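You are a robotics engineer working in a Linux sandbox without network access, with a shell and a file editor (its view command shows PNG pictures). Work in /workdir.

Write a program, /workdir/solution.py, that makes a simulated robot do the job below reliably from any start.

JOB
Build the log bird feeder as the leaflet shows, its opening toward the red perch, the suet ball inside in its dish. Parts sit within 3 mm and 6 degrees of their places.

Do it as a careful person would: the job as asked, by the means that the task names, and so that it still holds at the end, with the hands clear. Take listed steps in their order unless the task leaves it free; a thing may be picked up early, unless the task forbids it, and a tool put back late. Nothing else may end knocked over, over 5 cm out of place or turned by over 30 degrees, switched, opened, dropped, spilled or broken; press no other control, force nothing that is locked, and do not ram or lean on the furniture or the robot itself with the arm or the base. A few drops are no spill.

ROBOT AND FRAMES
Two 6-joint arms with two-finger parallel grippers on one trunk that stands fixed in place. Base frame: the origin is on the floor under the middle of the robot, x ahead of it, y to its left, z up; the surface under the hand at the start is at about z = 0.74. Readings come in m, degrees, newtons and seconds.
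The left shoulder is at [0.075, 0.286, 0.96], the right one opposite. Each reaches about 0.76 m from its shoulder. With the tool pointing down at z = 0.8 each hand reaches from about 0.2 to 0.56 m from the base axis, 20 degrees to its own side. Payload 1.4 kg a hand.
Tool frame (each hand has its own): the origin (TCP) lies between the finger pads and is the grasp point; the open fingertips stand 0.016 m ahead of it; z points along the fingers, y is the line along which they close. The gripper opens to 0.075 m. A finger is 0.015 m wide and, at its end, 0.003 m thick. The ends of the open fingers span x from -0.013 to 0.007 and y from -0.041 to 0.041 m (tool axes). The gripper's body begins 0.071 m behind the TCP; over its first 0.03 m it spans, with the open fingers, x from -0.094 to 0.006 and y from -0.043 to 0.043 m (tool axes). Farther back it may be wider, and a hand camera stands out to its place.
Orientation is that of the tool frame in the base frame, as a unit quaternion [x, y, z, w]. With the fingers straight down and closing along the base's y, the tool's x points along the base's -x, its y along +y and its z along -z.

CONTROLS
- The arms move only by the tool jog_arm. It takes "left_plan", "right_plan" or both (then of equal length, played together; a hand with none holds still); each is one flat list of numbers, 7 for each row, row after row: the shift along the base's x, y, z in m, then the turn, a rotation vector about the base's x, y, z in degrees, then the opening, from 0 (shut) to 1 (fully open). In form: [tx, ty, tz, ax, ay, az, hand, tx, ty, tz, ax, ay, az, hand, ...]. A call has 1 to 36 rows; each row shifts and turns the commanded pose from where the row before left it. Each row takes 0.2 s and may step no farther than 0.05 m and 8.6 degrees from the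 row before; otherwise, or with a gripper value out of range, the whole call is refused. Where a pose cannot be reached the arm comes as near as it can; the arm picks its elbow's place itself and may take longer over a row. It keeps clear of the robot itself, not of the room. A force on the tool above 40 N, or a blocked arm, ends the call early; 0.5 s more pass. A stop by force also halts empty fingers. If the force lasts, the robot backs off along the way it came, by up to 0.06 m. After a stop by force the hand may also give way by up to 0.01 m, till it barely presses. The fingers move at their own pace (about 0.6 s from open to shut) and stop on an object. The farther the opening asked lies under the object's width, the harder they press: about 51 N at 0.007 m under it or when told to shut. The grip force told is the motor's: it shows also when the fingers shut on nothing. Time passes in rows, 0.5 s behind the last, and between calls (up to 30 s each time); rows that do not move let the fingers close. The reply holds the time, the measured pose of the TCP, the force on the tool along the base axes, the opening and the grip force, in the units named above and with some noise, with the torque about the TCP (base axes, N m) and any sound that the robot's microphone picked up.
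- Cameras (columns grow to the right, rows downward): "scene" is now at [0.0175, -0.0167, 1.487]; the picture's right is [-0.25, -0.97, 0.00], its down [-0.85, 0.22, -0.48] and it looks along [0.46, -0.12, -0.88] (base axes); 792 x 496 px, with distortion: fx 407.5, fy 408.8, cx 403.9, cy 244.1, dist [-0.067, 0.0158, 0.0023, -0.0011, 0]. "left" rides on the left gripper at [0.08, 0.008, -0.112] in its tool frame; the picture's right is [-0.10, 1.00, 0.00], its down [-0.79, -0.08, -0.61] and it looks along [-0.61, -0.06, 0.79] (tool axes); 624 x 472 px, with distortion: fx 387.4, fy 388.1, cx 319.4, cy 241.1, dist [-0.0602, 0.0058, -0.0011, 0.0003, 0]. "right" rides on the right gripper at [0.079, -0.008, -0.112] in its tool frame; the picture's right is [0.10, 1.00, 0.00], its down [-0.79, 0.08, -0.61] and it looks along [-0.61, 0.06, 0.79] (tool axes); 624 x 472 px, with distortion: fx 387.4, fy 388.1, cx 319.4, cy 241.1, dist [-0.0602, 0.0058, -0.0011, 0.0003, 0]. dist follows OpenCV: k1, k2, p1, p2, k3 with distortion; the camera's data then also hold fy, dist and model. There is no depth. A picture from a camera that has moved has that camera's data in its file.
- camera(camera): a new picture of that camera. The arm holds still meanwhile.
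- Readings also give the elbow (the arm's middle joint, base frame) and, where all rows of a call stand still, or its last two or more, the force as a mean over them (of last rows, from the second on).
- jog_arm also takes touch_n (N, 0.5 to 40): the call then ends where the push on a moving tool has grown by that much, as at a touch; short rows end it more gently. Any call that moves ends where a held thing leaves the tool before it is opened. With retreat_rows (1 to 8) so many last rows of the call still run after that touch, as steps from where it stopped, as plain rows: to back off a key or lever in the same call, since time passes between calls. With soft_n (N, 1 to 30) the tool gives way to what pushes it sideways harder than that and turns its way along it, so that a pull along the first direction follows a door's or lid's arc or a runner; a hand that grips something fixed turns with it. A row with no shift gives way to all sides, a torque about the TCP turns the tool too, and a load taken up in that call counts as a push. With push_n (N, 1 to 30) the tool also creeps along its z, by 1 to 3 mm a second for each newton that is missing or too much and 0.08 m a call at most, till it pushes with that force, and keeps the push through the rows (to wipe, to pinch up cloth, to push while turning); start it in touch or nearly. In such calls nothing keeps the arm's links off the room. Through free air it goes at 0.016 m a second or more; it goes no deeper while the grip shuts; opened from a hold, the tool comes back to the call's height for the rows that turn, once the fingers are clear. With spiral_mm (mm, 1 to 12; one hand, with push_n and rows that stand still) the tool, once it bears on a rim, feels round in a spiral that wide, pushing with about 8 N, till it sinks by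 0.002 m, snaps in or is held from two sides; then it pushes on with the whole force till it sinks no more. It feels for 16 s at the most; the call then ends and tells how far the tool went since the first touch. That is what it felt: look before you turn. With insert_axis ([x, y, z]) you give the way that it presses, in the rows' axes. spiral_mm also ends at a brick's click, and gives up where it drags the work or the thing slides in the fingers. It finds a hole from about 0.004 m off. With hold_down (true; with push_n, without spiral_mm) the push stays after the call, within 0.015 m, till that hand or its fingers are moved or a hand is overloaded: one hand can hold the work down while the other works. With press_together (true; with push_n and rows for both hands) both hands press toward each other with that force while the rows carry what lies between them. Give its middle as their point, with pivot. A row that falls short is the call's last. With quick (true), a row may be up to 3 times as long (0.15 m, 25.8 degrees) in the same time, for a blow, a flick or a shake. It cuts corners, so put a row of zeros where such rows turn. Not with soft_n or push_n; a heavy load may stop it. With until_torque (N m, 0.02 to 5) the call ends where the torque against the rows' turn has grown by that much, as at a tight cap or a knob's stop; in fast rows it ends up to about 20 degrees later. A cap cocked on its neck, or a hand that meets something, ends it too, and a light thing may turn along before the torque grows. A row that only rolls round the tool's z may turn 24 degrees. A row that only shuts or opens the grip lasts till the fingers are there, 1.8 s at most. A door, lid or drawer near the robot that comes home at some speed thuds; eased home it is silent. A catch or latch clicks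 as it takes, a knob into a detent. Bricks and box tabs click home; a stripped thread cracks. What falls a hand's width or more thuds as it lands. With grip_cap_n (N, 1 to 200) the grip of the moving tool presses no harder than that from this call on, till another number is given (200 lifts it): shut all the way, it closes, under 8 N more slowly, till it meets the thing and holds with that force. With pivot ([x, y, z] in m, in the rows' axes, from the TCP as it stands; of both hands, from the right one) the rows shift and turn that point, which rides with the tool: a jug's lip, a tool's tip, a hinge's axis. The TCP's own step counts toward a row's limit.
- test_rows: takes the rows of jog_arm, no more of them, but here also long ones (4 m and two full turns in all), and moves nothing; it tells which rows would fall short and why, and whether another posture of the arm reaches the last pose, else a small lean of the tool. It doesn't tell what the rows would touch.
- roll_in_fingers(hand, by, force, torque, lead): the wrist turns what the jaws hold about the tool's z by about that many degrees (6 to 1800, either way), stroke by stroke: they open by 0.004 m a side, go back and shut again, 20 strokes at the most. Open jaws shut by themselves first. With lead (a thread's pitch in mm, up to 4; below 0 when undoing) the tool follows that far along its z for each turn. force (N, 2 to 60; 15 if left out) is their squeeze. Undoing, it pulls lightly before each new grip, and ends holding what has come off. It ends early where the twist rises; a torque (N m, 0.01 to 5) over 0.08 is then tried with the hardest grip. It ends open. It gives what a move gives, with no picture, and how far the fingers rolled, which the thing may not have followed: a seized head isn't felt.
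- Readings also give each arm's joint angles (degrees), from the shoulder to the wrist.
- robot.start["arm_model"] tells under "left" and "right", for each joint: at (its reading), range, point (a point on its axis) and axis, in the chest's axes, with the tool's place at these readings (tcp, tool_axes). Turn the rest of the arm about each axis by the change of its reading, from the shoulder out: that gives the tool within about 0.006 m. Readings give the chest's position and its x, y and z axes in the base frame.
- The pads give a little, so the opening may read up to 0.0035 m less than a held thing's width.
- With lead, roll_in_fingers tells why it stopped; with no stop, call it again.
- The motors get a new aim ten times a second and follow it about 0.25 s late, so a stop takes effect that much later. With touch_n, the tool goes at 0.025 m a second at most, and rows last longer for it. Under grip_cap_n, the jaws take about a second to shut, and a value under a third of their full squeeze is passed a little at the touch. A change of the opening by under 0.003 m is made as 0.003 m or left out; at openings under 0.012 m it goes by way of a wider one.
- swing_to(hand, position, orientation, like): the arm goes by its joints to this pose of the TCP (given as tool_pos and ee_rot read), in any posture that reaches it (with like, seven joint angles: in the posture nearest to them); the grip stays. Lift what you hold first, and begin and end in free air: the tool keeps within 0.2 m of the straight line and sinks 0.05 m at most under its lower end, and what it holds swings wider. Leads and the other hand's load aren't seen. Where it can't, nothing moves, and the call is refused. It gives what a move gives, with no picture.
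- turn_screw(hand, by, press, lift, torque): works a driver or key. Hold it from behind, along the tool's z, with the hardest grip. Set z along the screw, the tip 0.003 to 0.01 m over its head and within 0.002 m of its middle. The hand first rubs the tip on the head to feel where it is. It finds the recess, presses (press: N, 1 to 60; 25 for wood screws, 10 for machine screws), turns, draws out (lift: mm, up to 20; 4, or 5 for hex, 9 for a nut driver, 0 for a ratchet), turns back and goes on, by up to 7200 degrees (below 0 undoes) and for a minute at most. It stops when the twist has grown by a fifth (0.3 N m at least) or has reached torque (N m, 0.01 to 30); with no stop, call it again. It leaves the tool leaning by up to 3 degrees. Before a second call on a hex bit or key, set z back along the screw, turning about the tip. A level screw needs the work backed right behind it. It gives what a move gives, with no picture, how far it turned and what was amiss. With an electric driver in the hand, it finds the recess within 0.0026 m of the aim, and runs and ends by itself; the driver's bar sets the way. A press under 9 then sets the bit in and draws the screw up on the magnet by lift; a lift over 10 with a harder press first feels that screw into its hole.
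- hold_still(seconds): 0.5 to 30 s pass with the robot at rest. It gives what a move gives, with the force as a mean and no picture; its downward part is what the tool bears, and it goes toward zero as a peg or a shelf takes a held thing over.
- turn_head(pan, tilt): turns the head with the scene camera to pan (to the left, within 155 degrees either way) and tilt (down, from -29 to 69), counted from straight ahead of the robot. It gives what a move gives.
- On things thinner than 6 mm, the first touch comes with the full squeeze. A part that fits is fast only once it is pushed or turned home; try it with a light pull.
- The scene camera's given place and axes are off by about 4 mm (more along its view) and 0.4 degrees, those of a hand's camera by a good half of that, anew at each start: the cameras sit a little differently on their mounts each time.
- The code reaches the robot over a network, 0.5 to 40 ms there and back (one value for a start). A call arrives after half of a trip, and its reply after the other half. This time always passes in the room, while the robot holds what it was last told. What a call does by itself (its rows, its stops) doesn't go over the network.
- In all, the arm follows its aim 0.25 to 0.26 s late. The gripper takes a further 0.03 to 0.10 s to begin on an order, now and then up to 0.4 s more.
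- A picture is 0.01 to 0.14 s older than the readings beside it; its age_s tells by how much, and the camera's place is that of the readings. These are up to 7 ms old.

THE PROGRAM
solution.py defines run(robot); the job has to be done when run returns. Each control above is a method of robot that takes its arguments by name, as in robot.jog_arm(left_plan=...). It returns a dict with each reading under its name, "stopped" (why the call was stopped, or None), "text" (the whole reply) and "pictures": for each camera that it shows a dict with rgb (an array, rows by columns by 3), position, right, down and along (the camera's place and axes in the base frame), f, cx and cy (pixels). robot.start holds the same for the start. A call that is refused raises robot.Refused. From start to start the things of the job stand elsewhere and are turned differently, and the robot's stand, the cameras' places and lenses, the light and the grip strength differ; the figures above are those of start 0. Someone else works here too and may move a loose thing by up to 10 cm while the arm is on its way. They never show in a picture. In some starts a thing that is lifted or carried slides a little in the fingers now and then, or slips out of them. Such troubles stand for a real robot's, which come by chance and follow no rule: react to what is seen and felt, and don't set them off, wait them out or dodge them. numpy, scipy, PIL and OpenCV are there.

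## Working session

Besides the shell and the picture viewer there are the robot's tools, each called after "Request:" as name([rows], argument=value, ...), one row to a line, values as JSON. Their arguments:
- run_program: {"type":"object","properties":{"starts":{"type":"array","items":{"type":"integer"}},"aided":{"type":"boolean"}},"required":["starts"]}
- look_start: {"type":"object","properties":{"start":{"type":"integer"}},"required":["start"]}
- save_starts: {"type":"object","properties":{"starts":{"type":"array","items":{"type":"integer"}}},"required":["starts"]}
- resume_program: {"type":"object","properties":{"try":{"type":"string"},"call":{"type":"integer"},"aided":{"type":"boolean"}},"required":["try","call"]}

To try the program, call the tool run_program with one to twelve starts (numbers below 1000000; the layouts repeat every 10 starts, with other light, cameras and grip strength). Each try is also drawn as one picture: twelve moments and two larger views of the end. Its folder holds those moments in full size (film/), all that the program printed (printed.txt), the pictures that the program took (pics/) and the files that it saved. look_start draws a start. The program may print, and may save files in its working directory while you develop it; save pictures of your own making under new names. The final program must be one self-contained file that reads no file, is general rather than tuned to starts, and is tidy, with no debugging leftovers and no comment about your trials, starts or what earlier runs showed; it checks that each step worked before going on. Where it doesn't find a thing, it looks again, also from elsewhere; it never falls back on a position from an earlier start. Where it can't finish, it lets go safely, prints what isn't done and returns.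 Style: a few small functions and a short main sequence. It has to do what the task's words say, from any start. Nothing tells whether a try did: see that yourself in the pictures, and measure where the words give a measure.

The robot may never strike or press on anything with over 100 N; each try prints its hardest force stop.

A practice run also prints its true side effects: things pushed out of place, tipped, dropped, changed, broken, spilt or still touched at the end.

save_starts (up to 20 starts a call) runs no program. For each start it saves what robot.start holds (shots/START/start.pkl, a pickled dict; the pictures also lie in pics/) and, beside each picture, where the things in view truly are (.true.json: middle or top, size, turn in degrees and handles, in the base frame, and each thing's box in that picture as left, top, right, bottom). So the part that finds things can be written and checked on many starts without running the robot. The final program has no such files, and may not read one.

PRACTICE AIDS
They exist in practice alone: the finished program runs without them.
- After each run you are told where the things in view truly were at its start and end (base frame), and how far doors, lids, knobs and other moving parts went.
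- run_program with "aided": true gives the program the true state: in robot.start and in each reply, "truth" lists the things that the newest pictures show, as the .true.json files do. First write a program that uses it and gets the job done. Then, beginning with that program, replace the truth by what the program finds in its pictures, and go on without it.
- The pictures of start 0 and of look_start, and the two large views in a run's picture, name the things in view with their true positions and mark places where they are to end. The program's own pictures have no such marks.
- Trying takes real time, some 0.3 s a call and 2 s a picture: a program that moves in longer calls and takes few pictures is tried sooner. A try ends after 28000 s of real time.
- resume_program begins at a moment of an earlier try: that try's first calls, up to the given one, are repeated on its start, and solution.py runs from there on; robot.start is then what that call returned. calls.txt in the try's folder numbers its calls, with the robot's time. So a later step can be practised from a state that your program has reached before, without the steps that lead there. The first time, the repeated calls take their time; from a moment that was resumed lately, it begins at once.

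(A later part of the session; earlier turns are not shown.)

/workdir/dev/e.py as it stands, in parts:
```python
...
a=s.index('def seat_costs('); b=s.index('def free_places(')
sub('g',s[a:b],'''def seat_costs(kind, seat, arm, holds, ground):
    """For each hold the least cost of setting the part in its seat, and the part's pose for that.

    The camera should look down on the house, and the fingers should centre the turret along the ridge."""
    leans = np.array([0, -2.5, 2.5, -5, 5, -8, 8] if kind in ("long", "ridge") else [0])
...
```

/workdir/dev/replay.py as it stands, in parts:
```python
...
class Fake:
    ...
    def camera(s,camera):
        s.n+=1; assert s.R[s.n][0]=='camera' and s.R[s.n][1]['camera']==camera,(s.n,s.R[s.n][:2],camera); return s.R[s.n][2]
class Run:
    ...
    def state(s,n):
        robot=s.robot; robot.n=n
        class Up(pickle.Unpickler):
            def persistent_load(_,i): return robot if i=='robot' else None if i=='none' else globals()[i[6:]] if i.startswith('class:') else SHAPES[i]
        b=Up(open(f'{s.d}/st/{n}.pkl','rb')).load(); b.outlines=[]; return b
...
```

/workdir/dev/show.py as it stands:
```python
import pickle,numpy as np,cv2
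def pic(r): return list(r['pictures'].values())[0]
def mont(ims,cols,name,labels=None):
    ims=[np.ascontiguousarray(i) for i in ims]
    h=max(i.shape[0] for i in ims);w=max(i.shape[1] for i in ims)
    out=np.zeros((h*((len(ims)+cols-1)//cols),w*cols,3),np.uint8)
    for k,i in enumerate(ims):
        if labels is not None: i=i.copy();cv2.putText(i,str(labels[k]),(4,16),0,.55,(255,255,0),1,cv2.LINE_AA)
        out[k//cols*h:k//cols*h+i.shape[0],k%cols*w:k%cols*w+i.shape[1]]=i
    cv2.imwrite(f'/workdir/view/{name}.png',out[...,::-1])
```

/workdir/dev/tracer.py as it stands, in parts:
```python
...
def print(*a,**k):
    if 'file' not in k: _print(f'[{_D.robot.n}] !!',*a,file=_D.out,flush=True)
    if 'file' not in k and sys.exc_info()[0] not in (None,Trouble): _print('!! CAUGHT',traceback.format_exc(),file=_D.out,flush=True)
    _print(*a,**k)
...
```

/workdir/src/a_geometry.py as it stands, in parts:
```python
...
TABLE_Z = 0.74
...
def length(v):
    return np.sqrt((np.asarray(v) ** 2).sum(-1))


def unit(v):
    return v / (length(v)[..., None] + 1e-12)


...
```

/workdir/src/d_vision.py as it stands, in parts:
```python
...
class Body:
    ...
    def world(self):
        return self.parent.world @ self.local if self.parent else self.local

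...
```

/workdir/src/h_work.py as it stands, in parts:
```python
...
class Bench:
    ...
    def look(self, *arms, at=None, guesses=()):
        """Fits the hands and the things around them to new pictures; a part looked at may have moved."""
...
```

```bash
cd /workdir; sed -n 1,330p src/h_work.py
```

```text
# ---------------------------------------------------------------- what the robot knows of the table

COLOUR_GROUPS = [["leaflet"], ["base"], ["roof"] * 2, ["ridge"], ["long"] * 3 + ["stub"] * 2,
                 ["gable"] * 2 + ["cross"] * 4 + ["ball"], ["turret"], ["dish"]]
LOOK_ALIKES = {"cross": "gable", "gable": "cross"}
SEATED_SPREAD = spread([0.6, 0.6, 0.3], [0.6, 0.3, 0.5])
UNSEATED_SPREAD = spread([5, 3, 4], [8, 4, 3])
GRIPPED_SPREAD = spread([1, 0.7, 1], [0.6, 1, 0.6])
HELD_SPREAD = spread([1.5, 0.1, 1.5], [0.2, 1.5, 0.2])
SLID_SPREAD = spread([5, 0.05, 5], [0.1, 10, 0.1])


def wobble(part):
    """Covariance of the turret's roll between the fingers, which touch only its thin eaves."""
    axis = part.local[:3, 0] * 3 * DEG * (part.kind == "turret")
    step = np.r_[np.cross(apply(part.local, [0, 0, 0.0425]), axis), axis]
    return np.outer(step, step)


class Bench:
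    """The two arms, the things on the table, and the looks that keep their poses up to date."""

    def __init__(self, robot):
        self.robot, self.arms = robot, [Arm(robot, side) for side in SIDE]
        self.limbs = [body for arm in self.arms for body in arm.bodies]
        self.things, self.strays, self.seated = [], [], {}
        self.table, self.outlines, self.strangers = None, [], list(self.arms)
        self.dice = np.random.default_rng(0)

    @property
    def base(self):
        return next(iter(self.loose("base")), None)

    @property
    def holder(self):
        return next((arm for arm in self.arms if arm.held), None)

    @property
    def due(self):
        return next((step for step in STEPS if step.number not in self.seated), None)

    def loose(self, *kinds):
        return [thing for thing in self.things if thing.kind in kinds and not thing.parent]

    def missing(self, kinds):
        return list((Counter(kinds) - Counter(thing.kind for thing in self.things)).elements())

    def around(self, part):
        return [thing for thing in self.things if thing is not part] + self.limbs

    def other(self, arm):
        return self.arms[arm is self.arms[0]]

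    def nearer_arm(self, point):
        return min(self.arms, key=lambda arm: arm.distance(point))

    def ground(self, without=(), also=()):
        return Ground(self.table, [thing for thing in self.things if thing not in without] + list(also))

    def route(self, arm, posture):
        return way_to(arm, posture, self.ground([arm.held], self.other(arm).bodies))

    def park(self, arm):
        if length(arm.aim - arm.rest) > 0.1:
            arm.follow([arm.rest] if self.table is None else self.route(arm, arm.rest))

    def forget(self, part):
        """Marks a part as gone astray, so that the next survey searches for it."""
        part.attach(None)
        self.things.remove(part)
        self.strays.append(part)
        self.seated = {number: other for number, other in self.seated.items() if other is not part}

    def head_view(self):
        picture = self.robot.camera(camera="scene")["pictures"]["scene"]
        return View(picture, Body(camera_pose(picture)))

    def survey(self):
        """Looks over the table with the arms out of the way, and from elsewhere for what is missing or astray."""
        for part in [thing for thing in self.things if thing.parent]:
            if part not in [*self.seated.values(), *(arm.held for arm in self.arms)]:
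                self.forget(part)
        for arm in sorted(self.arms, key=lambda arm: bool(arm.held)):
            self.park(arm)
        known, view, (pan, tilt) = list(self.things), self.head_view(), self.robot.start["head pan, tilt"]
        if not self.take_stock(view):
            for aside in (-20, 20):
                self.robot.turn_head(pan=pan + aside, tilt=tilt - 5)
                self.take_stock(self.head_view())
            self.robot.turn_head(pan=pan, tilt=tilt)
        if not self.base:
            raise Trouble("the base is not to be seen")
        while self.strangers:
            self.get_to_know(self.strangers[-1])
            self.strangers.pop()
        if not self.holder:
            self.round_up(view, [thing for thing in self.loose(*FACES) if thing not in known])

    def take_stock(self, view):
        """Forgets what is no longer in its place, searches the bare table for what is missing and tells whether all is found."""
        if self.table is None:
            self.table = on_plane(view, cloth_outline(view))[:, :2]
        if self.base:
            self.follow_up(view)
        search = Search(view, self.things + self.limbs)
        search.keep_to_table()
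        for group in COLOUR_GROUPS:
            self.things += search.find(self.missing(group))
        for thing in self.loose("leaflet", *FACES):
            thing.prior = thing.local, leeway(thing, 3, 0.2 / thing.shape.high[0])
        return not self.missing(sum(COLOUR_GROUPS, []))

    def follow_up(self, view):
        """Fits the known things to a view from the head, and forgets those that it does not bear out."""
        def attempt():
            priors = {thing: (thing.local, leeway(thing, 3, 3)) for thing in self.things if not thing.parent}
            self.outlines = fit([view], self.things, priors, (4, 2), self.limbs)[0]
            return self.support(house)[0], self.outlines, {thing: thing.local for thing in priors}

        house = [self.base, *self.seated.values()]
        best = attempt()
        if best[0] < 0.4:
            align_roughly(view, house, self.base, leeway(self.base, 50, 15), self.limbs)
            best = max(best, attempt(), key=itemgetter(0))
        _, self.outlines, poses = best
        place(poses)
        for part in self.loose(*FACES):
            if not self.seen(part, 0.42):
                self.forget(part)
        for part in house[1:]:
            if part.kind not in FAINT_EDGES and not self.seen(part, 0.18, 12) and not self.bears_something(part):
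                self.forget(part)

    def bears_something(self, part):
        """Whether the last look clearly shows a part of a higher layer in its seat."""
        above = [self.support([other]) for other in self.seated.values() if other.middle[2] > part.middle[2] + 0.01]
        return part.kind != "roof" and any(share > 0.35 and amount > 15 for share, amount in above)

    def round_up(self, view, found):
        """Looks closely for each part that is missing or was astray, as it may lie on something."""
        kinds = Counter(self.missing(step.kind for step in STEPS)) | Counter(stray.kind for stray in self.strays)
        for kind in kinds.elements():
            leads = [part for part in found if part.kind == kind][:1]
            self.things, found = ([thing for thing in things if thing not in leads] for things in (self.things, found))
            strays, clues = [stray for stray in self.strays if stray.kind == kind][:1], Clues(view, self.around(None))
            guesses = [part.local for part in leads] + tumbled_poses([clues], kind)[:1] + [stray.local for stray in strays]
            self.strays = [stray for stray in self.strays if stray not in strays]
            elsewhere = on_table(*self.dice.uniform((0.25, -0.6), (0.7, 0.5)), 0)
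            if kind in self.missing(step.kind for step in STEPS):
                self.things += self.inspect(kind, clues, [*guesses, elsewhere]) or leads
        for step in STEPS:
            for part in self.loose(step.kind):
                if step.number not in self.seated and self.sits(part, step):
                    self.put_in_seat(part, step)
                    self.seated[step.number] = part

    def inspect(self, kind, from_head, guesses):
        """Views each place where a part may be from two sides, until it is found."""
        for T in guesses:
            point = np.minimum(apply(T, SHAPES[kind].middle), [1, 1, TABLE_Z + 0.08]) + 0.07 * UP
            arm, clues = self.nearer_arm(point), [from_head]
            for aside in (-40, 40):
                self.watch(arm, point, arm.bearing(point) + aside, 0.22, 0)
                self.look(arm)
                clues.append(Clues(self.outlines[0].view, self.around(None)))
            self.park(arm)
            if part := locate(clues, kind, guesses, self.things):
                part.prior, part.inspected = (part.local, leeway(part, 3, 3)), True
                return [part]

    @property
    def stacked(self):
        """The steps that are done, but for the dish and the ball."""
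        return [step for step in STEPS[2:] if step.number in self.seated]

    def off_place(self, step):
        """How far a seated part lies beside its place, in the base's frame."""
        part = self.seated[step.number]
        return (apply(part.local, part.shape.middle) - apply(step.seat, part.shape.middle)) * [1, 1, 0]

    def drift(self, step):
        """How far the layer that is to bear a part lies beside its place."""
        below = [other for other in self.stacked if other.seat[2, 3] < step.seat[2, 3] - 0.01]
        top = max((other.seat[2, 3] for other in below), default=0)
        return np.mean([self.off_place(other) for other in below if other.seat[2, 3] == top] or [np.zeros(3)], 0)

    def top_offsets(self):
        """How far each part from the top logs upward lies beside its place, along the robot's axes."""
        return np.array([self.base.world[:3, :3] @ self.off_place(step) for step in self.stacked if step.seat[2, 3] > 0.08])

    @property
    def crooked(self):
        """Whether the roofed house leans so far that a part comes near the limit of its place."""
        if self.holder or any(step.number not in self.seated for step in STEPS[:LAST_ROOF.number + 1]):
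            return False
        return length(self.top_offsets()).max() > 0.002 and np.abs(self.top_offsets().mean(0)).max() > 0.001

    def seat_of(self, part, step, beside):
        """Of a seat's equal poses the one nearest to the part's, in the base's frame."""
        return min(pose(beside) @ step.seat @ symmetries(part.kind), key=lambda T: length(offset(self.base.world @ T, part.world)[3:]))

    def put_in_seat(self, part, step):
        part.local, part.parent = self.seat_of(part, step, self.drift(step)), self.base
        part.prior = part.local, spread([3, 3, 0.5], 0.5) if part.kind == "ball" else SEATED_SPREAD

    def measure_house(self, *arms):
        """Views the whole house to measure the play in its joints, and forgets a part on top that has been upset."""
        for arm in arms:
            self.watch_house(arm)
        self.gauge(*arms)
        usual, top = self.support([self.base, *self.seated.values()])[0], self.stacked[-1].seat[2, 3]
        for part in [self.seated[step.number] for step in self.stacked if step.seat[2, 3] > top - 0.01]:
            if not self.seen(part, 0.6 * usual, 30):
                self.forget(part)

    def watch_house(self, arm):
        self.watch(arm, apply(self.base.world, 0.05 * UP), -60 * SIDE[arm.side], 0.36)

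    def gauge(self, *arms):
        """A look in which the stacked parts may all have shifted."""
        for part in (self.seated[step.number] for step in self.stacked):
            axes = block_diag(part.local[:3, :3], part.local[:3, :3])
            part.prior = part.prior[0], spread(0.15, [0.6, 0.2, 0.6]) + axes.T @ spread([2, 2, 0], 0) @ axes
        self.look(*arms)
        for step in self.stacked:
            part = self.seated[step.number]
            part.prior = self.seat_of(part, step, self.off_place(step)), SEATED_SPREAD

    def sits(self, part, step):
        middle = pose(part.shape.middle)
        error = offset(self.base.world @ self.seat_of(part, step, self.drift(step)) @ middle, part.world @ middle)
        return length(error[:3]) < 0.006 if part.kind == "ball" else length(error[:3]) < 0.0027 and length(error[3:]) < 4 * DEG

    def support(self, things):
        shares, amounts = np.array([outline.support(things) for outline in self.outlines]).T
        return shares @ amounts / (amounts.sum() + 1e-6), amounts.sum()

    def seen(self, thing, share=0.28, least=4):
        """Whether the last look agrees with the thing's pose, or had no view of it."""
        found, amount = self.support([thing])
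        return found > share * FAINT_EDGES.get(thing.kind, 1) or amount < least

    def look(self, *arms, at=None, guesses=()):
        """Fits the hands and the things around them to new pictures; a part looked at may have moved."""
        views = [View(arm.picture(), arm.camera) for arm in arms]
        hands = {arm.hand: arm.expect() for arm in arms}
        things = [t for t in self.things if any(v.holds(v.project(apply(t.world, t.shape.spots)), -30).any() for v in views)]
        things = things or [self.base]
        movers = [body for body in dict.fromkeys(b for thing in things for b in thing.chain()) if body.prior]
        before = {body: body.local for body in [*hands, *movers]}
        held = [arm.held for arm in self.arms if arm.held]
        standing = [thing for thing in things if thing not in held]

        def attempt(poses, searches=(), reaches=(10, 5, 3, 2)):
            place(poses)
            for search in searches:
                align_roughly(*search)
            self.outlines, doubts = fit(views, things, hands | {body: body.prior for body in movers}, reaches, self.limbs)
            return self.support(things)[0], self.outlines, doubts, {body: body.local for body in before}

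        best = attempt(before)
        searches = [(outline.view, standing, hand, doubt, self.limbs + held) for outline, (hand, (_, doubt)) in zip(self.outlines, hands.items())
                    if outline.support(standing)[0] < 0.45 or doubt[:3, :3].trace() > 0.007 ** 2]
        if searches:
            best = max(best, attempt(before, searches), key=itemgetter(0))
        place(best[3])
        if at in things and self.find_again(views, at, guesses):
            best = attempt({}, reaches=(4, 2))
        share, self.outlines, doubts, _ = best
        if share < 0.2:
            return place(before)
        for arm in arms:
            arm.learn(doubts[arm.hand])
        for thing in standing:
            if thing.prior and not thing.parent:
                thing.prior = thing.local, doubts[thing] + leeway(thing, 0.5, 0.4)

    def find_again(self, views, part, guesses):
        """Tests whether a part has slid in the fingers, been moved on the table or missed its seat."""
        if part.inspected and not part.parent and views[0].bareness(part) < 0.1:
            return False
        mover = part if part.prior else part.parent
        freedom = SLID_SPREAD + wobble(part) if mover is not part else UNSEATED_SPREAD if part.parent else leeway(part, 25, 10)
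        moved_on = refit(views, part, mover, freedom, self.around(part), guesses)
        if moved_on:
            mover.prior = mover.local, mover.prior[1]
        return moved_on

    def mistaken(self, part):
        """Whether the last look shows the part to be its look-alike, in which case all such parts are sorted anew."""
        if part.kind not in LOOK_ALIKES or part.parent:
            return False
        search, kinds = Search(self.outlines[0].view, self.around(part)), (part.kind, LOOK_ALIKES[part.kind])
        (own, _, _), (other, sure, twin) = (search.judged(kind, part.local) for kind in kinds)
        if sure and other > 1.3 * own:
            self.things = [thing for thing in self.things if thing not in self.loose(*kinds)] + [twin]
        return twin in self.things

    def watch(self, arm, point, bearing, distance, best_tilt=26):
        """Points an arm's camera at a point, looking along about that bearing."""
        arm.grip = FULL_OPENING
        aside, tilt, farther = np.meshgrid([-24, -12, 0, 12, 24], range(0, 56, 6), [0, 0.02, 0.05, 0.1])
        sight = turn("y", -30) @ shift(z=-distance - farther) @ turn("y", 30) @ pose(-MOUNTS[arm.side][:3, 3])
        tools = (pose(point) @ turn("z", bearing + aside) @ turn("y", -tilt) @ DOWN @ sight).reshape(-1, 4, 4)
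        cost = effort(arm, shift(z=-0.015) @ tools, arm.grip, self.ground(also=self.other(arm).bodies), 0.015)
        cost += (farther * 10 + np.abs(tilt - best_tilt) / 40 + (aside / 35) ** 2).ravel() + nearness(arm, tools, self.other(arm))
        if np.isfinite(cost.min()):
            arm.follow(self.route(arm, arm.angles_for(tools[cost.argmin()])))

    def get_to_know(self, arm):
        """Looks at the table from several postures to learn the arm's errors."""
        near = sorted(self.things, key=lambda thing: arm.distance(thing.world[:3, 3]))[:8]
        bearings = sorted(arm.bearing(thing.middle) for thing in near)
        postures = np.array([(bearings[4], 30, 80, 62, 0, 0), (bearings[2], 35, 85, 45, 0, 70), (bearings[5], 22, 108, 22, 0, -35)]) * DEG
        pictures = []
        for posture in postures[::-1]:
            arm.follow(self.route(arm, posture))
            pictures.append(arm.picture())
        arm.find_fingers(pictures)
        for posture in postures:
            arm.follow(self.route(arm, posture))
            self.look(arm)
        self.park(arm)


def place(poses):
    for body, local in poses.items():
        body.local = local
```

```bash
cd /workdir; ls runs/033_start7006 runs/033_start7006/pics | head -60; cat dev/replay.py; cat dev/ov.py; cat dev/pm.py
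```

```text
runs/033_start7006:
calls.txt
film
film.png
o
out.txt
pics
printed.txt
rec.pkl
rec.pkl1
rec.pkl2
rec.pkl3
rec.pkl4
solution.py
st

runs/033_start7006/pics:
000_left.json
000_left.png
000_right.json
000_right.png
000_scene.json
000_scene.png
004_scene.json
004_scene.png
007_right.json
007_right.png
009_right.json
009_right.png
011_right.json
011_right.png
014_right.json
014_right.png
016_right.json
016_right.png
019_right.json
019_right.png
023_left.json
023_left.png
025_left.json
025_left.png
028_left.json
028_left.png
030_left.json
030_left.png
032_left.json
032_left.png
035_left.json
035_left.png
040_right.json
040_right.png
042_right.json
042_right.png
047_right.json
047_right.png
052_right.json
052_right.png
053_left.json
053_left.png
055_right.json
from lib import *
from rec import load
import os
BASE_Y=[-.2,-.2,0,-.2,-.2,-.25,-.25,-.2,-.15,-.15]
class Fake:
    Refused=RuntimeError
    def __init__(s,R): s.R=R; s.n=0; s.start=R[0][2]
    def camera(s,camera):
        s.n+=1; assert s.R[s.n][0]=='camera' and s.R[s.n][1]['camera']==camera,(s.n,s.R[s.n][:2],camera); return s.R[s.n][2]
class Run:
    def __init__(s,name):
        r,st=name.split('_'); s.d=f'/workdir/runs/{int(r):03d}_start{st}'; s.R=list(load(s.d+'/rec.pkl')); s.robot=Fake(s.R)
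        s.states=sorted(int(f[:-4]) for f in os.listdir(s.d+'/st'))
        s.base=np.array([.505,BASE_Y[int(st)%10]])
    def state(s,n):
        robot=s.robot; robot.n=n
        class Up(pickle.Unpickler):
            def persistent_load(_,i): return robot if i=='robot' else None if i=='none' else globals()[i[6:]] if i.startswith('class:') else SHAPES[i]
        b=Up(open(f'{s.d}/st/{n}.pkl','rb')).load(); b.outlines=[]; return b
    def cams(s,n):
        c=[]
        while n+1<len(s.R) and s.R[n+1][0]=='camera' and (not c or n not in s.states): n+=1; c.append(s.R[n][1]['camera'])
        return c
    def truth(s,n,body):
        tr=[t for t in s.R[n][2].get('truth') or [] if KIND.get(t['name'])==body.kind]
        c=apply(body.world,body.shape.middle)
        t=min(tr,key=lambda t:length(t['centre']-c),default=None)
        return t if t and length(t['centre']-c)<.04 else None
"""ov.py RUN_startS call call ... [cols=2] [s=scale] [raw=1] [crop=x0,y0,x1,y1 (in 1.5x px)]"""
import sys,glob,cv2,numpy as np
from show import *
from rec import load
a=[x for x in sys.argv[1:] if '=' not in x]; k=dict(x.split('=') for x in sys.argv[1:] if '=' in x)
ims=[];lab=[]
for c in a:
    if '_' in c: r,s=c.split('_'); d=f'/workdir/runs/{int(r):03d}_start{s}'; R=None; continue
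    if c.endswith('r'):
        if R is None: R={i:pic(x[2])['rgb'] for i,x in enumerate(load(d+'/rec.pkl')) if x[0]=='camera' and f'{i}r' in a}
        im=cv2.resize((255*(R[int(c[:-1])]/255)**.7).astype(np.uint8),None,fx=1.5,fy=1.5,interpolation=cv2.INTER_CUBIC)
    else: im=cv2.imread(f'{d}/o/{c}.jpg')[...,::-1]
    if 'crop' in k: x0,y0,x1,y1=map(int,k['crop'].split(',')); im=im[y0:y1,x0:x1]
    s_=float(k.get('s',.8))*(936/im.shape[1] if im.shape[1]>1000 and len(a)>2 else 1)
    ims.append(cv2.resize(im,None,fx=s_,fy=s_,interpolation=cv2.INTER_AREA if s_<1 else cv2.INTER_CUBIC)); lab.append(f'{s}:{c}')
mont(ims,min(int(k.get('cols',2)),len(ims)),'a',lab)
import sys,glob,cv2,numpy as np
from show import mont
r,s=sys.argv[1].split('_'); d=f'/workdir/runs/{int(r):03d}_start{s}/pics/'
o=dict(a.split('=') for a in sys.argv[2:] if '=' in a); ns=[a for a in sys.argv[2:] if '=' not in a]
ims=[]
for n in ns:
    im=cv2.imread(glob.glob(d+f'{int(n):03d}_*.png')[0])[...,::-1]
    if 'crop' in o: a,b,c,e=map(int,o['crop'].split(',')); im=im[b:e,a:c]
    k=float(o.get('s',1)); ims.append(cv2.resize((255*(im/255)**.75).astype(np.uint8),None,fx=k,fy=k,interpolation=cv2.INTER_CUBIC))
mont(ims,int(o.get('cols',3)),'a',ns)
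```

```bash
cd /workdir; sed -n 330,720p src/h_work.py
```

```text
# ---------------------------------------------------------------- handling the parts

GRIP_FORCE = {"ball": 3.5, "dish": 16, "turret": 25}
BATTEN_OPENING = 0.032
JOINT_PLAY = {"turret": 0.3, "ridge": 0.5, "roof": 0.6}
AIM_CHANGES = np.array([(0, 0), (0, 0), (-3, 0), (3, 0), (0, 2), (0, -2)]) * MM

# A hand that presses down gives way outward by about this much.
OUTWARD_GIVE = 0.6 * MM


def stray(points, T, wanted, way):
    """How far points at one pose lie from those at another: the most across a way, and the most along it."""
    apart = apply(T, points) - apply(wanted, points)
    return length(apart - np.outer(apart @ way, way)).max(), (apart @ way).max()


def confirm(bench, part, expected_at):
    if bench.mistaken(part):
        raise Trouble(f"what was taken for a {part.kind} is none")
    bare = bench.outlines[0].view.bareness(part) > 0.2 and part.kind != "dish" and not part.inspected
    if bare or not bench.seen(part, 0.12 if part.inspected else 0.28) or length(part.middle - expected_at) > 0.012:
        bench.forget(part)
        raise Trouble(f"the {part.kind} is not where it was")


def hover(bench, arm, part, goal, way, tolerance, helpers=(), first_gap=0.0):
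    """Travels to where goal() says, from the given way, and corrects by sight until the hand is there."""
    was_at = part.middle
    for attempt in range(5):
        if arm.held and arm.shortfall(goal()) > 0.01:
            raise Trouble(f"the {part.kind} cannot be brought to its place as it is held")
        gap = first_gap * (attempt == 0)
        start = pose(way * (gap + 0.015)) @ goal()
        far = length(offset(start, arm.hand.world) * [1, 1, 1, 0.2, 0.2, 0.2]) > 0.04
        arm.glide(pose(way * gap) @ goal(), start, bench.route(arm, arm.angles_for(start))[:-1] if far else ())
        arm.settle()
        bench.look(arm, *helpers, at=part)
        if not part.parent:
            confirm(bench, part, was_at)
        points = apply(arm.held_pose(), arm.held.shape.corners * 0.7) if arm.held else PAD
        across = stray(points, arm.hand.world, goal(), way)[0]
        if across < tolerance and not gap:
            break
    if across > tolerance + 0.006:
        raise Trouble(f"the {arm.side} hand does not come to its place")


def close_on(arm, part, hold, approach):
    miss = offset(part.world @ approach, arm.hand.world) * [1, 0, 1, 0, 1, 0]
    for force in (7, 200):
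        arm.set_grip(0, grip_cap_n=min(force, GRIP_FORCE.get(part.kind, force)))
    if arm.opening < hold.width * 0.6:
        arm.set_grip(hold.width + 0.02)
        raise Trouble(f"the fingers missed the {part.kind}")
    arm.held, arm.good_hold = part, np.allclose(hold.tools, approach, atol=0.15)
    part.local, part.parent, part.prior = inverse(hold.tools @ nudge(miss) @ PINCH), arm.pinch, None
    arm.pinch.local, arm.pinch.prior = PINCH, (PINCH, GRIPPED_SPREAD + wobble(part))


def measure_hold(bench, arm, *helpers):
    bench.look(arm, *helpers, at=arm.held)
    arm.pinch.prior = arm.pinch.local, HELD_SPREAD + wobble(arm.held)


def let_go(arm, way, distance=0.045, onto=None):
    part, arm.held = arm.held, None
    if part.parent is arm.pinch:
        part.attach(onto)
        part.prior = part.local, spread(1, 1)
    arm.set_grip(arm.opening + RELEASE_GAP)
    arm.glide(pose(way * distance) @ arm.hand.world, pace=0.3)


def pick_up(bench, arm, part, pick):
    arm.grip = pick.opening
    hover(bench, arm, part, lambda: shift(z=0.045) @ part.world @ pick.approach, UP, 0.005)
    for _ in range(3):
        start = shift(z=0.04) @ part.world @ pick.approach
        arm.glide(part.world @ pick.approach, start, [arm.angles_for(start)])
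        if arm.force[2] < 6:
            arm.settle()
        bench.look(arm)
        across, above = stray(PAD, arm.hand.world, part.world @ pick.approach, UP)
        if across < 0.003 and above < 0.0045:
            break
    for _ in range(3):
        if arm.force[2] > 9:
            arm.glide(shift(z=0.002) @ arm.hand.world)
    close_on(arm, part, pick, pick.approach)
    arm.glide(shift(z=0.045) @ arm.hand.world, pace=0.3)
    measure_hold(bench, arm)


def draw_near(bench, arm, part):
    """Hooks the shut fingertips behind a part that is too far to grasp, and slides it toward the shoulder."""
    spots = apply(part.world, part.shape.spots)
    spot = min(spots[spots[:, 2] > part.middle[2]], key=arm.distance)
    homeward = arm.homeward(spot)
    tip = np.r_[(0.93 * spot + 0.07 * part.middle - 0.023 * homeward)[:2], TABLE_Z + 0.009]
    tool = pose(tip) @ turn("z", arm.bearing(tip)) @ turn("y", -56) @ DOWN @ shift(-0.008, 0, -0.016)
    swept = np.vstack([apply(tool, hand_points(0)), spots]) + 0.04 * homeward + 0.01 * UP
    if arm.distance(spot) < 0.5 or np.isinf(bench.ground(bench.loose(*FACES)).crowding(swept)):
        raise Trouble(f"the {part.kind} cannot be grasped where it lies")
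    arm.grip, hook = 0, inverse(part.world) @ tool
    hover(bench, arm, part, lambda: shift(z=0.05) @ part.world @ hook, UP, 0.005, first_gap=0.05)
    for step in (0 * UP, 0.005 * homeward - 0.01 * UP, 0.1 * homeward - 0.01 * UP, 0.1 * homeward + 0.06 * UP):
        arm.glide(pose(step) @ part.world @ hook)
    bench.things.remove(part)


def set_down(bench, arm, spot):
    def hand_at(height):
        tool = spot @ inverse(arm.held_pose())
        return shift(z=height + max(0, TABLE_Z + 0.004 - apply(tool, PALM_POINTS)[:, 2].min())) @ tool

    part = arm.held
    hover(bench, arm, part, lambda: hand_at(0.015), UP, 0.008)
    arm.glide(hand_at(0))
    let_go(arm, UP)
    part.local = spot


def check_ridge(bench):
    """The ridge tips easily under a part that misses its seat."""
    for ridge in [part for part in bench.seated.values() if part.kind == "ridge"]:
        if bench.outlines[-1].support([ridge])[0] < 0.45:
            bench.forget(ridge)
            raise Trouble("the ridge may have tipped")


def set_in(bench, arm, target, step):
    """Lowers the held part into its seat, and lets go once it is seen to have engaged."""
    def seat():
        drift, play = bench.drift(step), JOINT_PLAY.get(part.kind, 0.8) * MM
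        return bench.base.world @ pose(drift - np.clip(drift, -play, play)) @ planned

    def hand_at(height, change=(0, 0)):
        lead = way * height + OUTWARD_GIVE * arm.homeward(target[:3, 3])
        return pose(lead) @ seat() @ shift(*change) @ inverse(arm.held_pose())

    def sinks_to(height, change):
        arm.glide(hand_at(height, change), pace=0.12)
        bench.look(arm, helper, at=part)
        across, above = stray(part.shape.corners * 0.6, part.world, seat(), way)
        return across < 0.008 and above < height + step.depth / (4 if part.kind == "ridge" else 3)

    part, helper, way = arm.held, bench.other(arm), (bench.base.world @ step.seat)[:3, 2]
    planned, on_pegs = inverse(bench.base.world) @ target, part.kind in ("roof", "turret")
    arm.follow(bench.route(arm, arm.angles_for(hand_at(step.depth + 0.03))), 0.8)
    bench.watch(helper, apply(target, part.shape.middle), -55 * SIDE[helper.side], 0.38)
    bench.look(arm, helper, at=part)
    if bench.support([bench.base, *bench.seated.values()])[0] < 0.2:
        raise Trouble("the base is not where it was")
    for change in AIM_CHANGES:
        hover(bench, arm, part, lambda: hand_at(step.depth + 0.002, change), way, 0.0015, [helper], 0.005 * on_pegs)
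        if all(sinks_to(height, change) for height in [step.depth * 0.4] * on_pegs + [0]):
            return let_go(arm, way if from_above(arm.hand.world, target) else -arm.hand.world[:3, 2], onto=bench.base)
        arm.glide(pose(way * (step.depth + 0.01)) @ arm.hand.world)
        check_ridge(bench)
    arm.good_hold = False
    raise Trouble(f"the {part.kind} does not go into its seat")


def check_seat(bench, arm, part, step):
    """Looks with both hands whether a part that was let go sits in its seat."""
    let_go_at = part.local
    for bearing in (None, 50, 0):
        if bearing is not None:
            bench.watch(arm, part.middle, -bearing * SIDE[arm.side], 0.24)
        bench.put_in_seat(part, step)
        bench.look(arm, bench.other(arm), at=part, guesses=[let_go_at])
        if bench.sits(part, step) and bench.seen(part, 0.2):
            bench.seated[step.number] = part
            if bench.stacked:
                bench.measure_house(arm, bench.other(arm))
            return
    check_ridge(bench)
    raise Trouble(f"the {part.kind} does not sit right")


def batten_hold(bench, roof):
    """The arm and the hold with which a seated roof is best taken by its batten."""
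    holds = holds_of("roof")
    holds = cheapest(holds, np.where(holds.width > 0.01, holds.cost + 2 * holds.tools[:, 2, 2], np.inf), 400)
    costs = [holds.cost + effort(arm, roof.world @ holds.tools, BATTEN_OPENING, bench.ground([roof])) for arm in bench.arms]
    side, index = np.unravel_index(np.argmin(costs), np.shape(costs))
    return bench.arms[side], one_of(holds, index)


def draw_upright(bench, arm):
    """Moves the roof that is held on its pegs in small steps, until the walls stand over their places."""
    start = goal = arm.hand.world
    sides = np.sign(bench.top_offsets().mean(0))
    for _ in range(16):
        bench.gauge(arm, bench.other(arm))
        leaning = bench.top_offsets().mean(0) * sides > 0.0008
        if not leaning.any() or length(arm.force) > 20:
            break
        goal = pose(-0.001 * sides * leaning) @ shift(z=(start - arm.hand.world)[2, 3] / 3) @ goal
        arm.glide(goal)
    arm.follow([arm.q])


def straighten(bench):
    """Takes the last roof by its batten to undo the play that has added up in the joints."""
    roof = bench.seated[LAST_ROOF.number]
    arm, hold = batten_hold(bench, roof)
    helper, way, arm.grip = bench.other(arm), roof.world[:3, 2], BATTEN_OPENING
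    arm.follow(bench.route(arm, arm.angles_for(pose(way * 0.05) @ roof.world @ hold.tools)), 0.8)
    bench.watch_house(helper)
    hover(bench, arm, roof, lambda: pose(way * 0.02) @ roof.world @ hold.tools, way, 0.0015, [helper], 0.01)
    arm.glide(roof.world @ hold.tools)
    arm.settle()
    close_on(arm, roof, hold, hold.tools)
    del bench.seated[LAST_ROOF.number]
    draw_upright(bench, arm)
    arm.set_grip(BATTEN_OPENING - RELEASE_GAP)
    let_go(arm, way, onto=bench.base)
    check_seat(bench, arm, roof, LAST_ROOF)
    bench.survey()


def hand_over(bench, giver, meeting, hold):
    part, taker = giver.held, bench.other(giver)
    giver.follow(bench.route(giver, giver.angles_for(meeting @ inverse(giver.held_pose()))), 0.8)
    taker.grip, way = min(hold.width + 0.025, FULL_OPENING), -(part.world @ hold.tools)[:3, 2]
    hover(bench, taker, part, lambda: part.world @ hold.tools @ shift(z=-0.04), way, 0.0025, [giver], 0.025)
    taker.glide(part.world @ hold.tools)
    bench.look(taker, giver)
    close_on(taker, part, hold, hold.tools)
    let_go(giver, -giver.hand.world[:3, 2], 0.06)
    measure_hold(bench, taker, giver)
    bench.park(giver)


def recover(bench):
    """After trouble: draws the hands back and looks over the table."""
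    for arm in sorted(bench.arms, key=lambda arm: bool(arm.held)):
        if length(arm.aim - arm.rest) < 0.1:
            continue
        arm.unlucky.append(arm.q)
        if not arm.held:
            arm.set_grip(max(arm.grip, arm.opening + RELEASE_GAP * (arm.grip == 0)))
        arm.glide(shift(z=0.03) @ arm.hand.world if arm.held else arm.hand.world @ shift(z=-0.04))
    bench.survey()


# ---------------------------------------------------------------- the job

MOST_TRIES, MOST_STRAIGHTENINGS = 16, 4


def easiest(bench, parts, ground):
    """Of some parts the one that is easiest to pick up: the cost, the part and each arm's picks."""
    for skews in (3, 60):
        options = [(part, [(arm, picks_of(part, arm, ground, skews)) for arm in bench.arms]) for part in parts]
        best = min(((min(picks.cost.min(initial=99) for _, picks in each), part, each) for part, each in options), key=itemgetter(0))
        if best[0] < EASY:
            break
    return best


def neighbours(bench, thing, distance):
    return [part for part in bench.loose(*FACES) if 0 < length((part.world - thing.world)[:2, 3]) < distance]


def walled_in_later(bench):
    """A part behind the base that the finished walls would make hard to reach."""
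    house = [Body(step.seat, step.kind, bench.base) for step in STEPS]
    for part in neighbours(bench, bench.base, 0.28):
        due = max(i for i, step in enumerate(STEPS) if step.kind == part.kind)
        if part.world[0, 3] > bench.base.world[0, 3] + 0.04:
            later = easiest(bench, [part], bench.ground(also=house[:due]))[0]
            if later > EASY + 1 and later > easiest(bench, [part], bench.ground())[0] * 1.2 + 2:
                return part


def in_the_way(bench, part, cost):
    """A neighbour that is better moved before the part is picked up."""
    for thing in neighbours(bench, part, 0.17) if cost > 2 * EASY else ():
        if easiest(bench, [part], bench.ground([thing]))[0] + easiest(bench, [thing], bench.ground())[0] + EASY < cost:
            return thing


def propped_up(bench):
    """The highest of the parts that have fallen onto other things."""
    return max((part for part in bench.loose(*FACES) if not lies_flat(part)), key=lambda part: part.middle[2], default=None)


def journey(bench, part, to_seat=True):
    seat = bench.base.world @ bench.due.seat if to_seat and part.kind == bench.due.kind else None
    return Journey(part.kind, seat, bench.arms, bench.ground([part]))


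def fetch(bench):
    """Picks up the part that is due, or one that has to be moved before it."""
    part = propped_up(bench) or walled_in_later(bench)
    if not part:
        if not bench.loose(bench.due.kind):
            raise Trouble(f"the {bench.due.kind} is not to be seen")
        cost, part, _ = easiest(bench, bench.loose(bench.due.kind), bench.ground())
        part = in_the_way(bench, part, cost) or part
    leg = journey(bench, part).next_leg(easiest(bench, [part], bench.ground())[2])
    arm = bench.nearer_arm(part.middle)
    if not leg.action or (part.kind == "roof" and arm.distance(part.middle) > 0.6 and leg.hold.cost > EASY):
        draw_near(bench, arm, part)
    else:
        pick_up(bench, leg.arm, part, leg.hold)


def carry_on(bench):
    """Takes the held part one leg further: to its seat if it is due, else to a handier place."""
    arm, step = bench.holder, bench.due
    part, hold = arm.held, Holds(inverse(arm.held_pose())[None], np.array([arm.opening]), np.zeros(1))
    plan = journey(bench, part, arm.good_hold)
    leg = plan.next_leg([(arm, hold)])
    if leg.action == "seat":
        set_in(bench, arm, leg.target, step)
        check_seat(bench, arm, part, step)
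    elif leg.action == "hand":
        hand_over(bench, arm, leg.target, leg.taker_hold)
    else:
        set_down(bench, arm, leg.target if leg.action else plan.last_resort(arm))


def advance(bench):
    if not bench.holder:
        fetch(bench)
    if bench.holder:
        carry_on(bench)
    if not bench.holder:
        bench.survey()


def went_well(action, bench):
    try:
        action(bench)
        return True
    except (Trouble, bench.robot.Refused, ValueError, LookupError, cv2.error) as trouble:
        print(f"Trouble: {trouble}")
        return False


def carry_out(action, bench):
    """Does something or recovers from its trouble; tells whether the work can go on."""
    return any(went_well(attempt, bench) for attempt in (action, recover, recover, recover))


def actions(bench):
    """What is to be done next, until all is done or has been tried often enough."""
    tries = Counter()
    yield Bench.survey
    while True:
        if bench.crooked and tries[straighten] < MOST_STRAIGHTENINGS:
            tries[straighten] += 1
            yield straighten
        elif bench.due and tries[bench.due.number] < MOST_TRIES:
            tries[bench.due.number] += 1
            yield advance
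        else:
            return


def empty_hands(bench):
    for _ in range(3):
        if bench.holder:
            bench.holder.good_hold = False
            carry_out(advance, bench)


def report(bench):
    if bench.due:
        print("Not done:", ", ".join(step.kind for step in STEPS if step.number not in bench.seated))
    elif length(bench.top_offsets()).max() > 0.003:
        print("Not done: a part seems to sit over 3 mm from its place")


def run(robot):
    bench = Bench(robot)
    for action in actions(bench):
        if not carry_out(action, bench):
            break
    empty_hands(bench)
    report(bench)
```

```bash
cd /workdir/dev; export OMP_NUM_THREADS=1; ls ../runs/033_start7006/st | sort -n | tr '\n' ' '; echo; python ov.py 33_7006 76r crop=560,250,800,450 s=4 cols=1; cp ../view/a.png ../view/b.png;  python ov.py 33_7006 83 85 88 90 93 95 cols=3 s=0.5
```

```text
3.pkl 10.pkl 12.pkl 14.pkl 23.pkl 25.pkl 27.pkl 29.pkl 30.pkl 32.pkl 36.pkl 39.pkl 42.pkl 45.pkl 48.pkl 51.pkl 55.pkl 60.pkl 61.pkl 63.pkl 65.pkl 69.pkl 76.pkl 78.pkl 80.pkl 82.pkl 84.pkl 87.pkl 89.pkl 92.pkl 94.pkl 96.pkl 97.pkl 99.pkl 101.pkl 103.pkl 105.pkl 108.pkl 110.pkl 112.pkl 113.pkl 115.pkl 117.pkl 119.pkl 121.pkl 123.pkl 125.pkl 127.pkl 128.pkl 130.pkl 132.pkl 134.pkl 136.pkl 139.pkl 141.pkl 143.pkl 144.pkl 146.pkl 148.pkl 150.pkl 152.pkl 155.pkl 157.pkl 159.pkl 160.pkl 162.pkl 164.pkl 166.pkl 168.pkl 171.pkl 173.pkl 175.pkl 176.pkl 178.pkl 180.pkl 182.pkl 184.pkl 187.pkl 189.pkl 191.pkl 192.pkl 194.pkl 196.pkl 198.pkl 200.pkl 203.pkl 205.pkl 207.pkl 208.pkl 210.pkl 212.pkl 214.pkl 216.pkl 219.pkl 221.pkl 223.pkl 224.pkl 226.pkl 228.pkl 230.pkl 232.pkl 235.pkl 237.pkl 239.pkl 240.pkl 242.pkl 244.pkl 246.pkl 248.pkl 251.pkl 253.pkl 255.pkl 256.pkl 258.pkl 260.pkl 262.pkl 264.pkl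 267.pkl 269.pkl 271.pkl 272.pkl 274.pkl 276.pkl 278.pkl 280.pkl 283.pkl 285.pkl 287.pkl 288.pkl 290.pkl 292.pkl 294.pkl 296.pkl 298.pkl 300.pkl 302.pkl 303.pkl 305.pkl 307.pkl 309.pkl 311.pkl 314.pkl 316.pkl 318.pkl 319.pkl 321.pkl 323.pkl 325.pkl 327.pkl 330.pkl 332.pkl 
```

View /workdir/view/b.png

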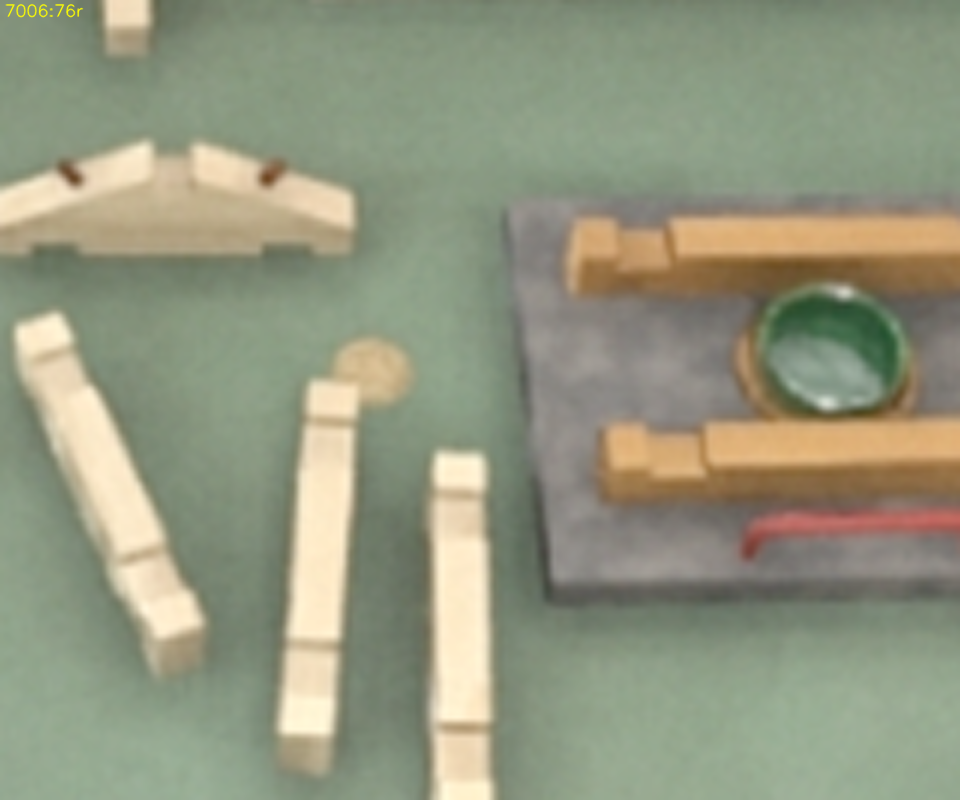

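View /workdir/view/a.png

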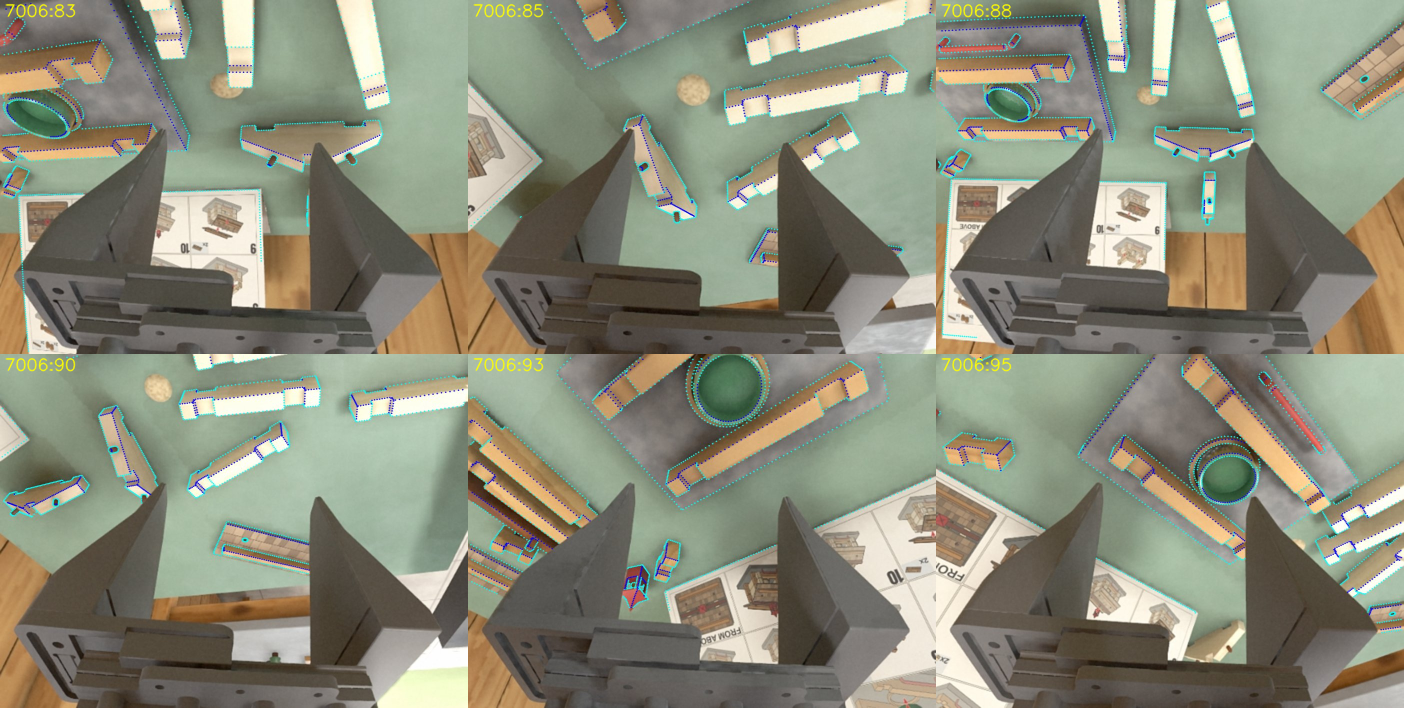

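```bash
cd /workdir/dev; export OMP_NUM_THREADS=1; cat > a_.py <<'E'
from replay import *
from show import mont
r=Run('33_7006')
rays=[];ims=[]
for n,px in ((83,(226*4/3,87*4/3)),(85,((693-468)*4/3,90*4/3)),(90,(158*4/3,(388-354)*4/3))):
    b=r.state(n-1); arm=[a for a in b.arms if a.side=='right'][0]; b.look(arm); v=b.outlines[0].view
    e=v.camera.world[:3,3]; d=v.rays(np.array([px]))[0]; rays.append((e,unit(d)))
    im=r.R[n][2]['pictures']['right']['rgb']; x,y=map(int,px); y=max(y,40)
    ims.append(cv2.resize(im[y-40:y+40,x-40:x+40],None,fx=5,fy=5,interpolation=cv2.INTER_CUBIC))
    print(e,d)
A=sum(np.eye(3)-np.outer(d,d) for e,d in rays); B=sum((np.eye(3)-np.outer(d,d))@e for e,d in rays)
p=np.linalg.solve(A,B); print(p,TABLE_Z,[length(p-e) for e,d in rays])
mont(ims,3,'a',['83','85','90'])
E
python a_.py; tail -5 ../runs/033_start7006/printed.txt; sed -n 85,100p ../runs/033_start7006/calls.txt | cut -c1-300
```

```text
[ 0.35 -0.04  0.94] [ 0.66 -0.18 -0.73]
[ 0.46 -0.19  0.98] [ 0.24  0.38 -0.89]
[ 0.4  -0.19  1.06] [ 0.36  0.28 -0.89]
[ 0.53 -0.09  0.74] 0.74 [np.float64(0.2727678192372955), np.float64(0.2704935016423526), np.float64(0.35597345449245293)]
Trouble: the ball is not to be seen
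Trouble: the ball is not to be seen
Trouble: the ball is not to be seen
Trouble: the ball is not to be seen
Not done: ball, cross, cross, long, stub, stub, cross, cross, long, long, gable, gable, ridge, roof, roof, turret
85 164.5 s camera
86 169.6 s jog_arm
87 176.0 s jog_arm
88 176.0 s camera
89 179.4 s jog_arm
90 179.5 s camera
91 184.5 s jog_arm
92 189.8 s jog_arm
93 189.8 s camera
94 193.1 s jog_arm
95 193.1 s camera
96 197.6 s jog_arm
97 199.9 s camera
98 201.8 s turn_head
99 201.8 s camera
100 204.1 s turn_head
```

View /workdir/view/a.png

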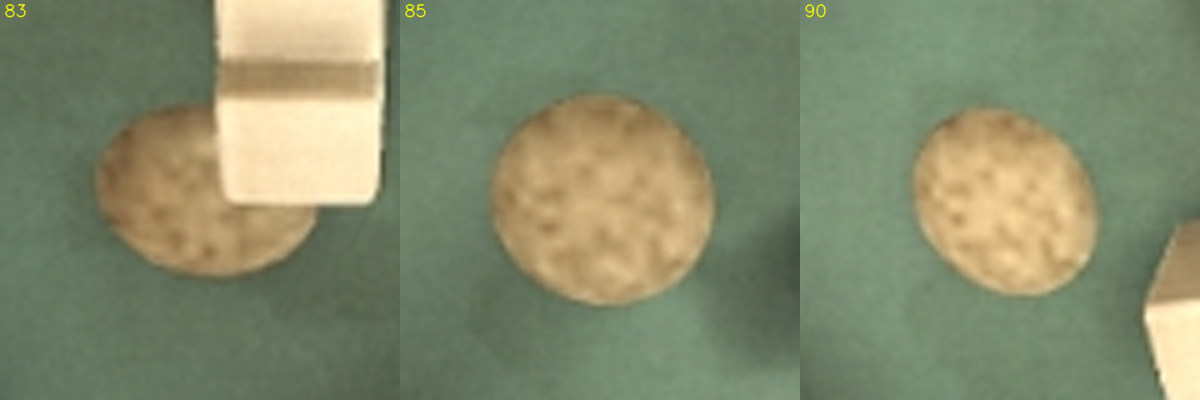

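```bash
cd /workdir/runs; for d in 02[4-9]_* 033_*; do [ -f $d/out.txt ] && echo "$d $(grep -o '\(PICK\|SEAT\|DOWN\|HAND\) ball\|ball has slipped\|missed the ball\|ball does not[a-z ]*' $d/out.txt | cut -c1-4 | tr '\n' ' ')"; done | awk '{$1="";print}' | sort | uniq -c; grep -l "DOWN ball" */out.txt
```

```text
     21  PICK DOWN PICK SEAT
      1  PICK DOWN PICK SEAT ball PICK SEAT
      1  PICK DOWN ball
      1  PICK PICK DOWN PICK SEAT
      1  PICK PICK PICK PICK SEAT
      1  PICK PICK SEAT
     38  PICK SEAT
      1  PICK SEAT SEAT
      2  PICK SEAT ball
      1  PICK ball PICK SEAT
012_start0/out.txt
015_start0/out.txt
016_start4/out.txt
016_start7/out.txt
017_start338/out.txt
017_start9/out.txt
018_start21/out.txt
019_start21/out.txt
024_start1004/out.txt
024_start1008/out.txt
026_start2000/out.txt
026_start3004/out.txt
026_start3007/out.txt
027_start2000/out.txt
027_start4000/out.txt
027_start4003/out.txt
027_start4010/out.txt
028_start5007/out.txt
028_start5009/out.txt
029_start6000/out.txt
029_start6001/out.txt
029_start6003/out.txt
029_start6004/out.txt
029_start6005/out.txt
033_start7000/out.txt
033_start7001/out.txt
033_start7003/out.txt
033_start7004/out.txt
033_start7006/out.txt
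033_start7008/out.txt
033_start7009/out.txt
033_start7012/out.txt
```

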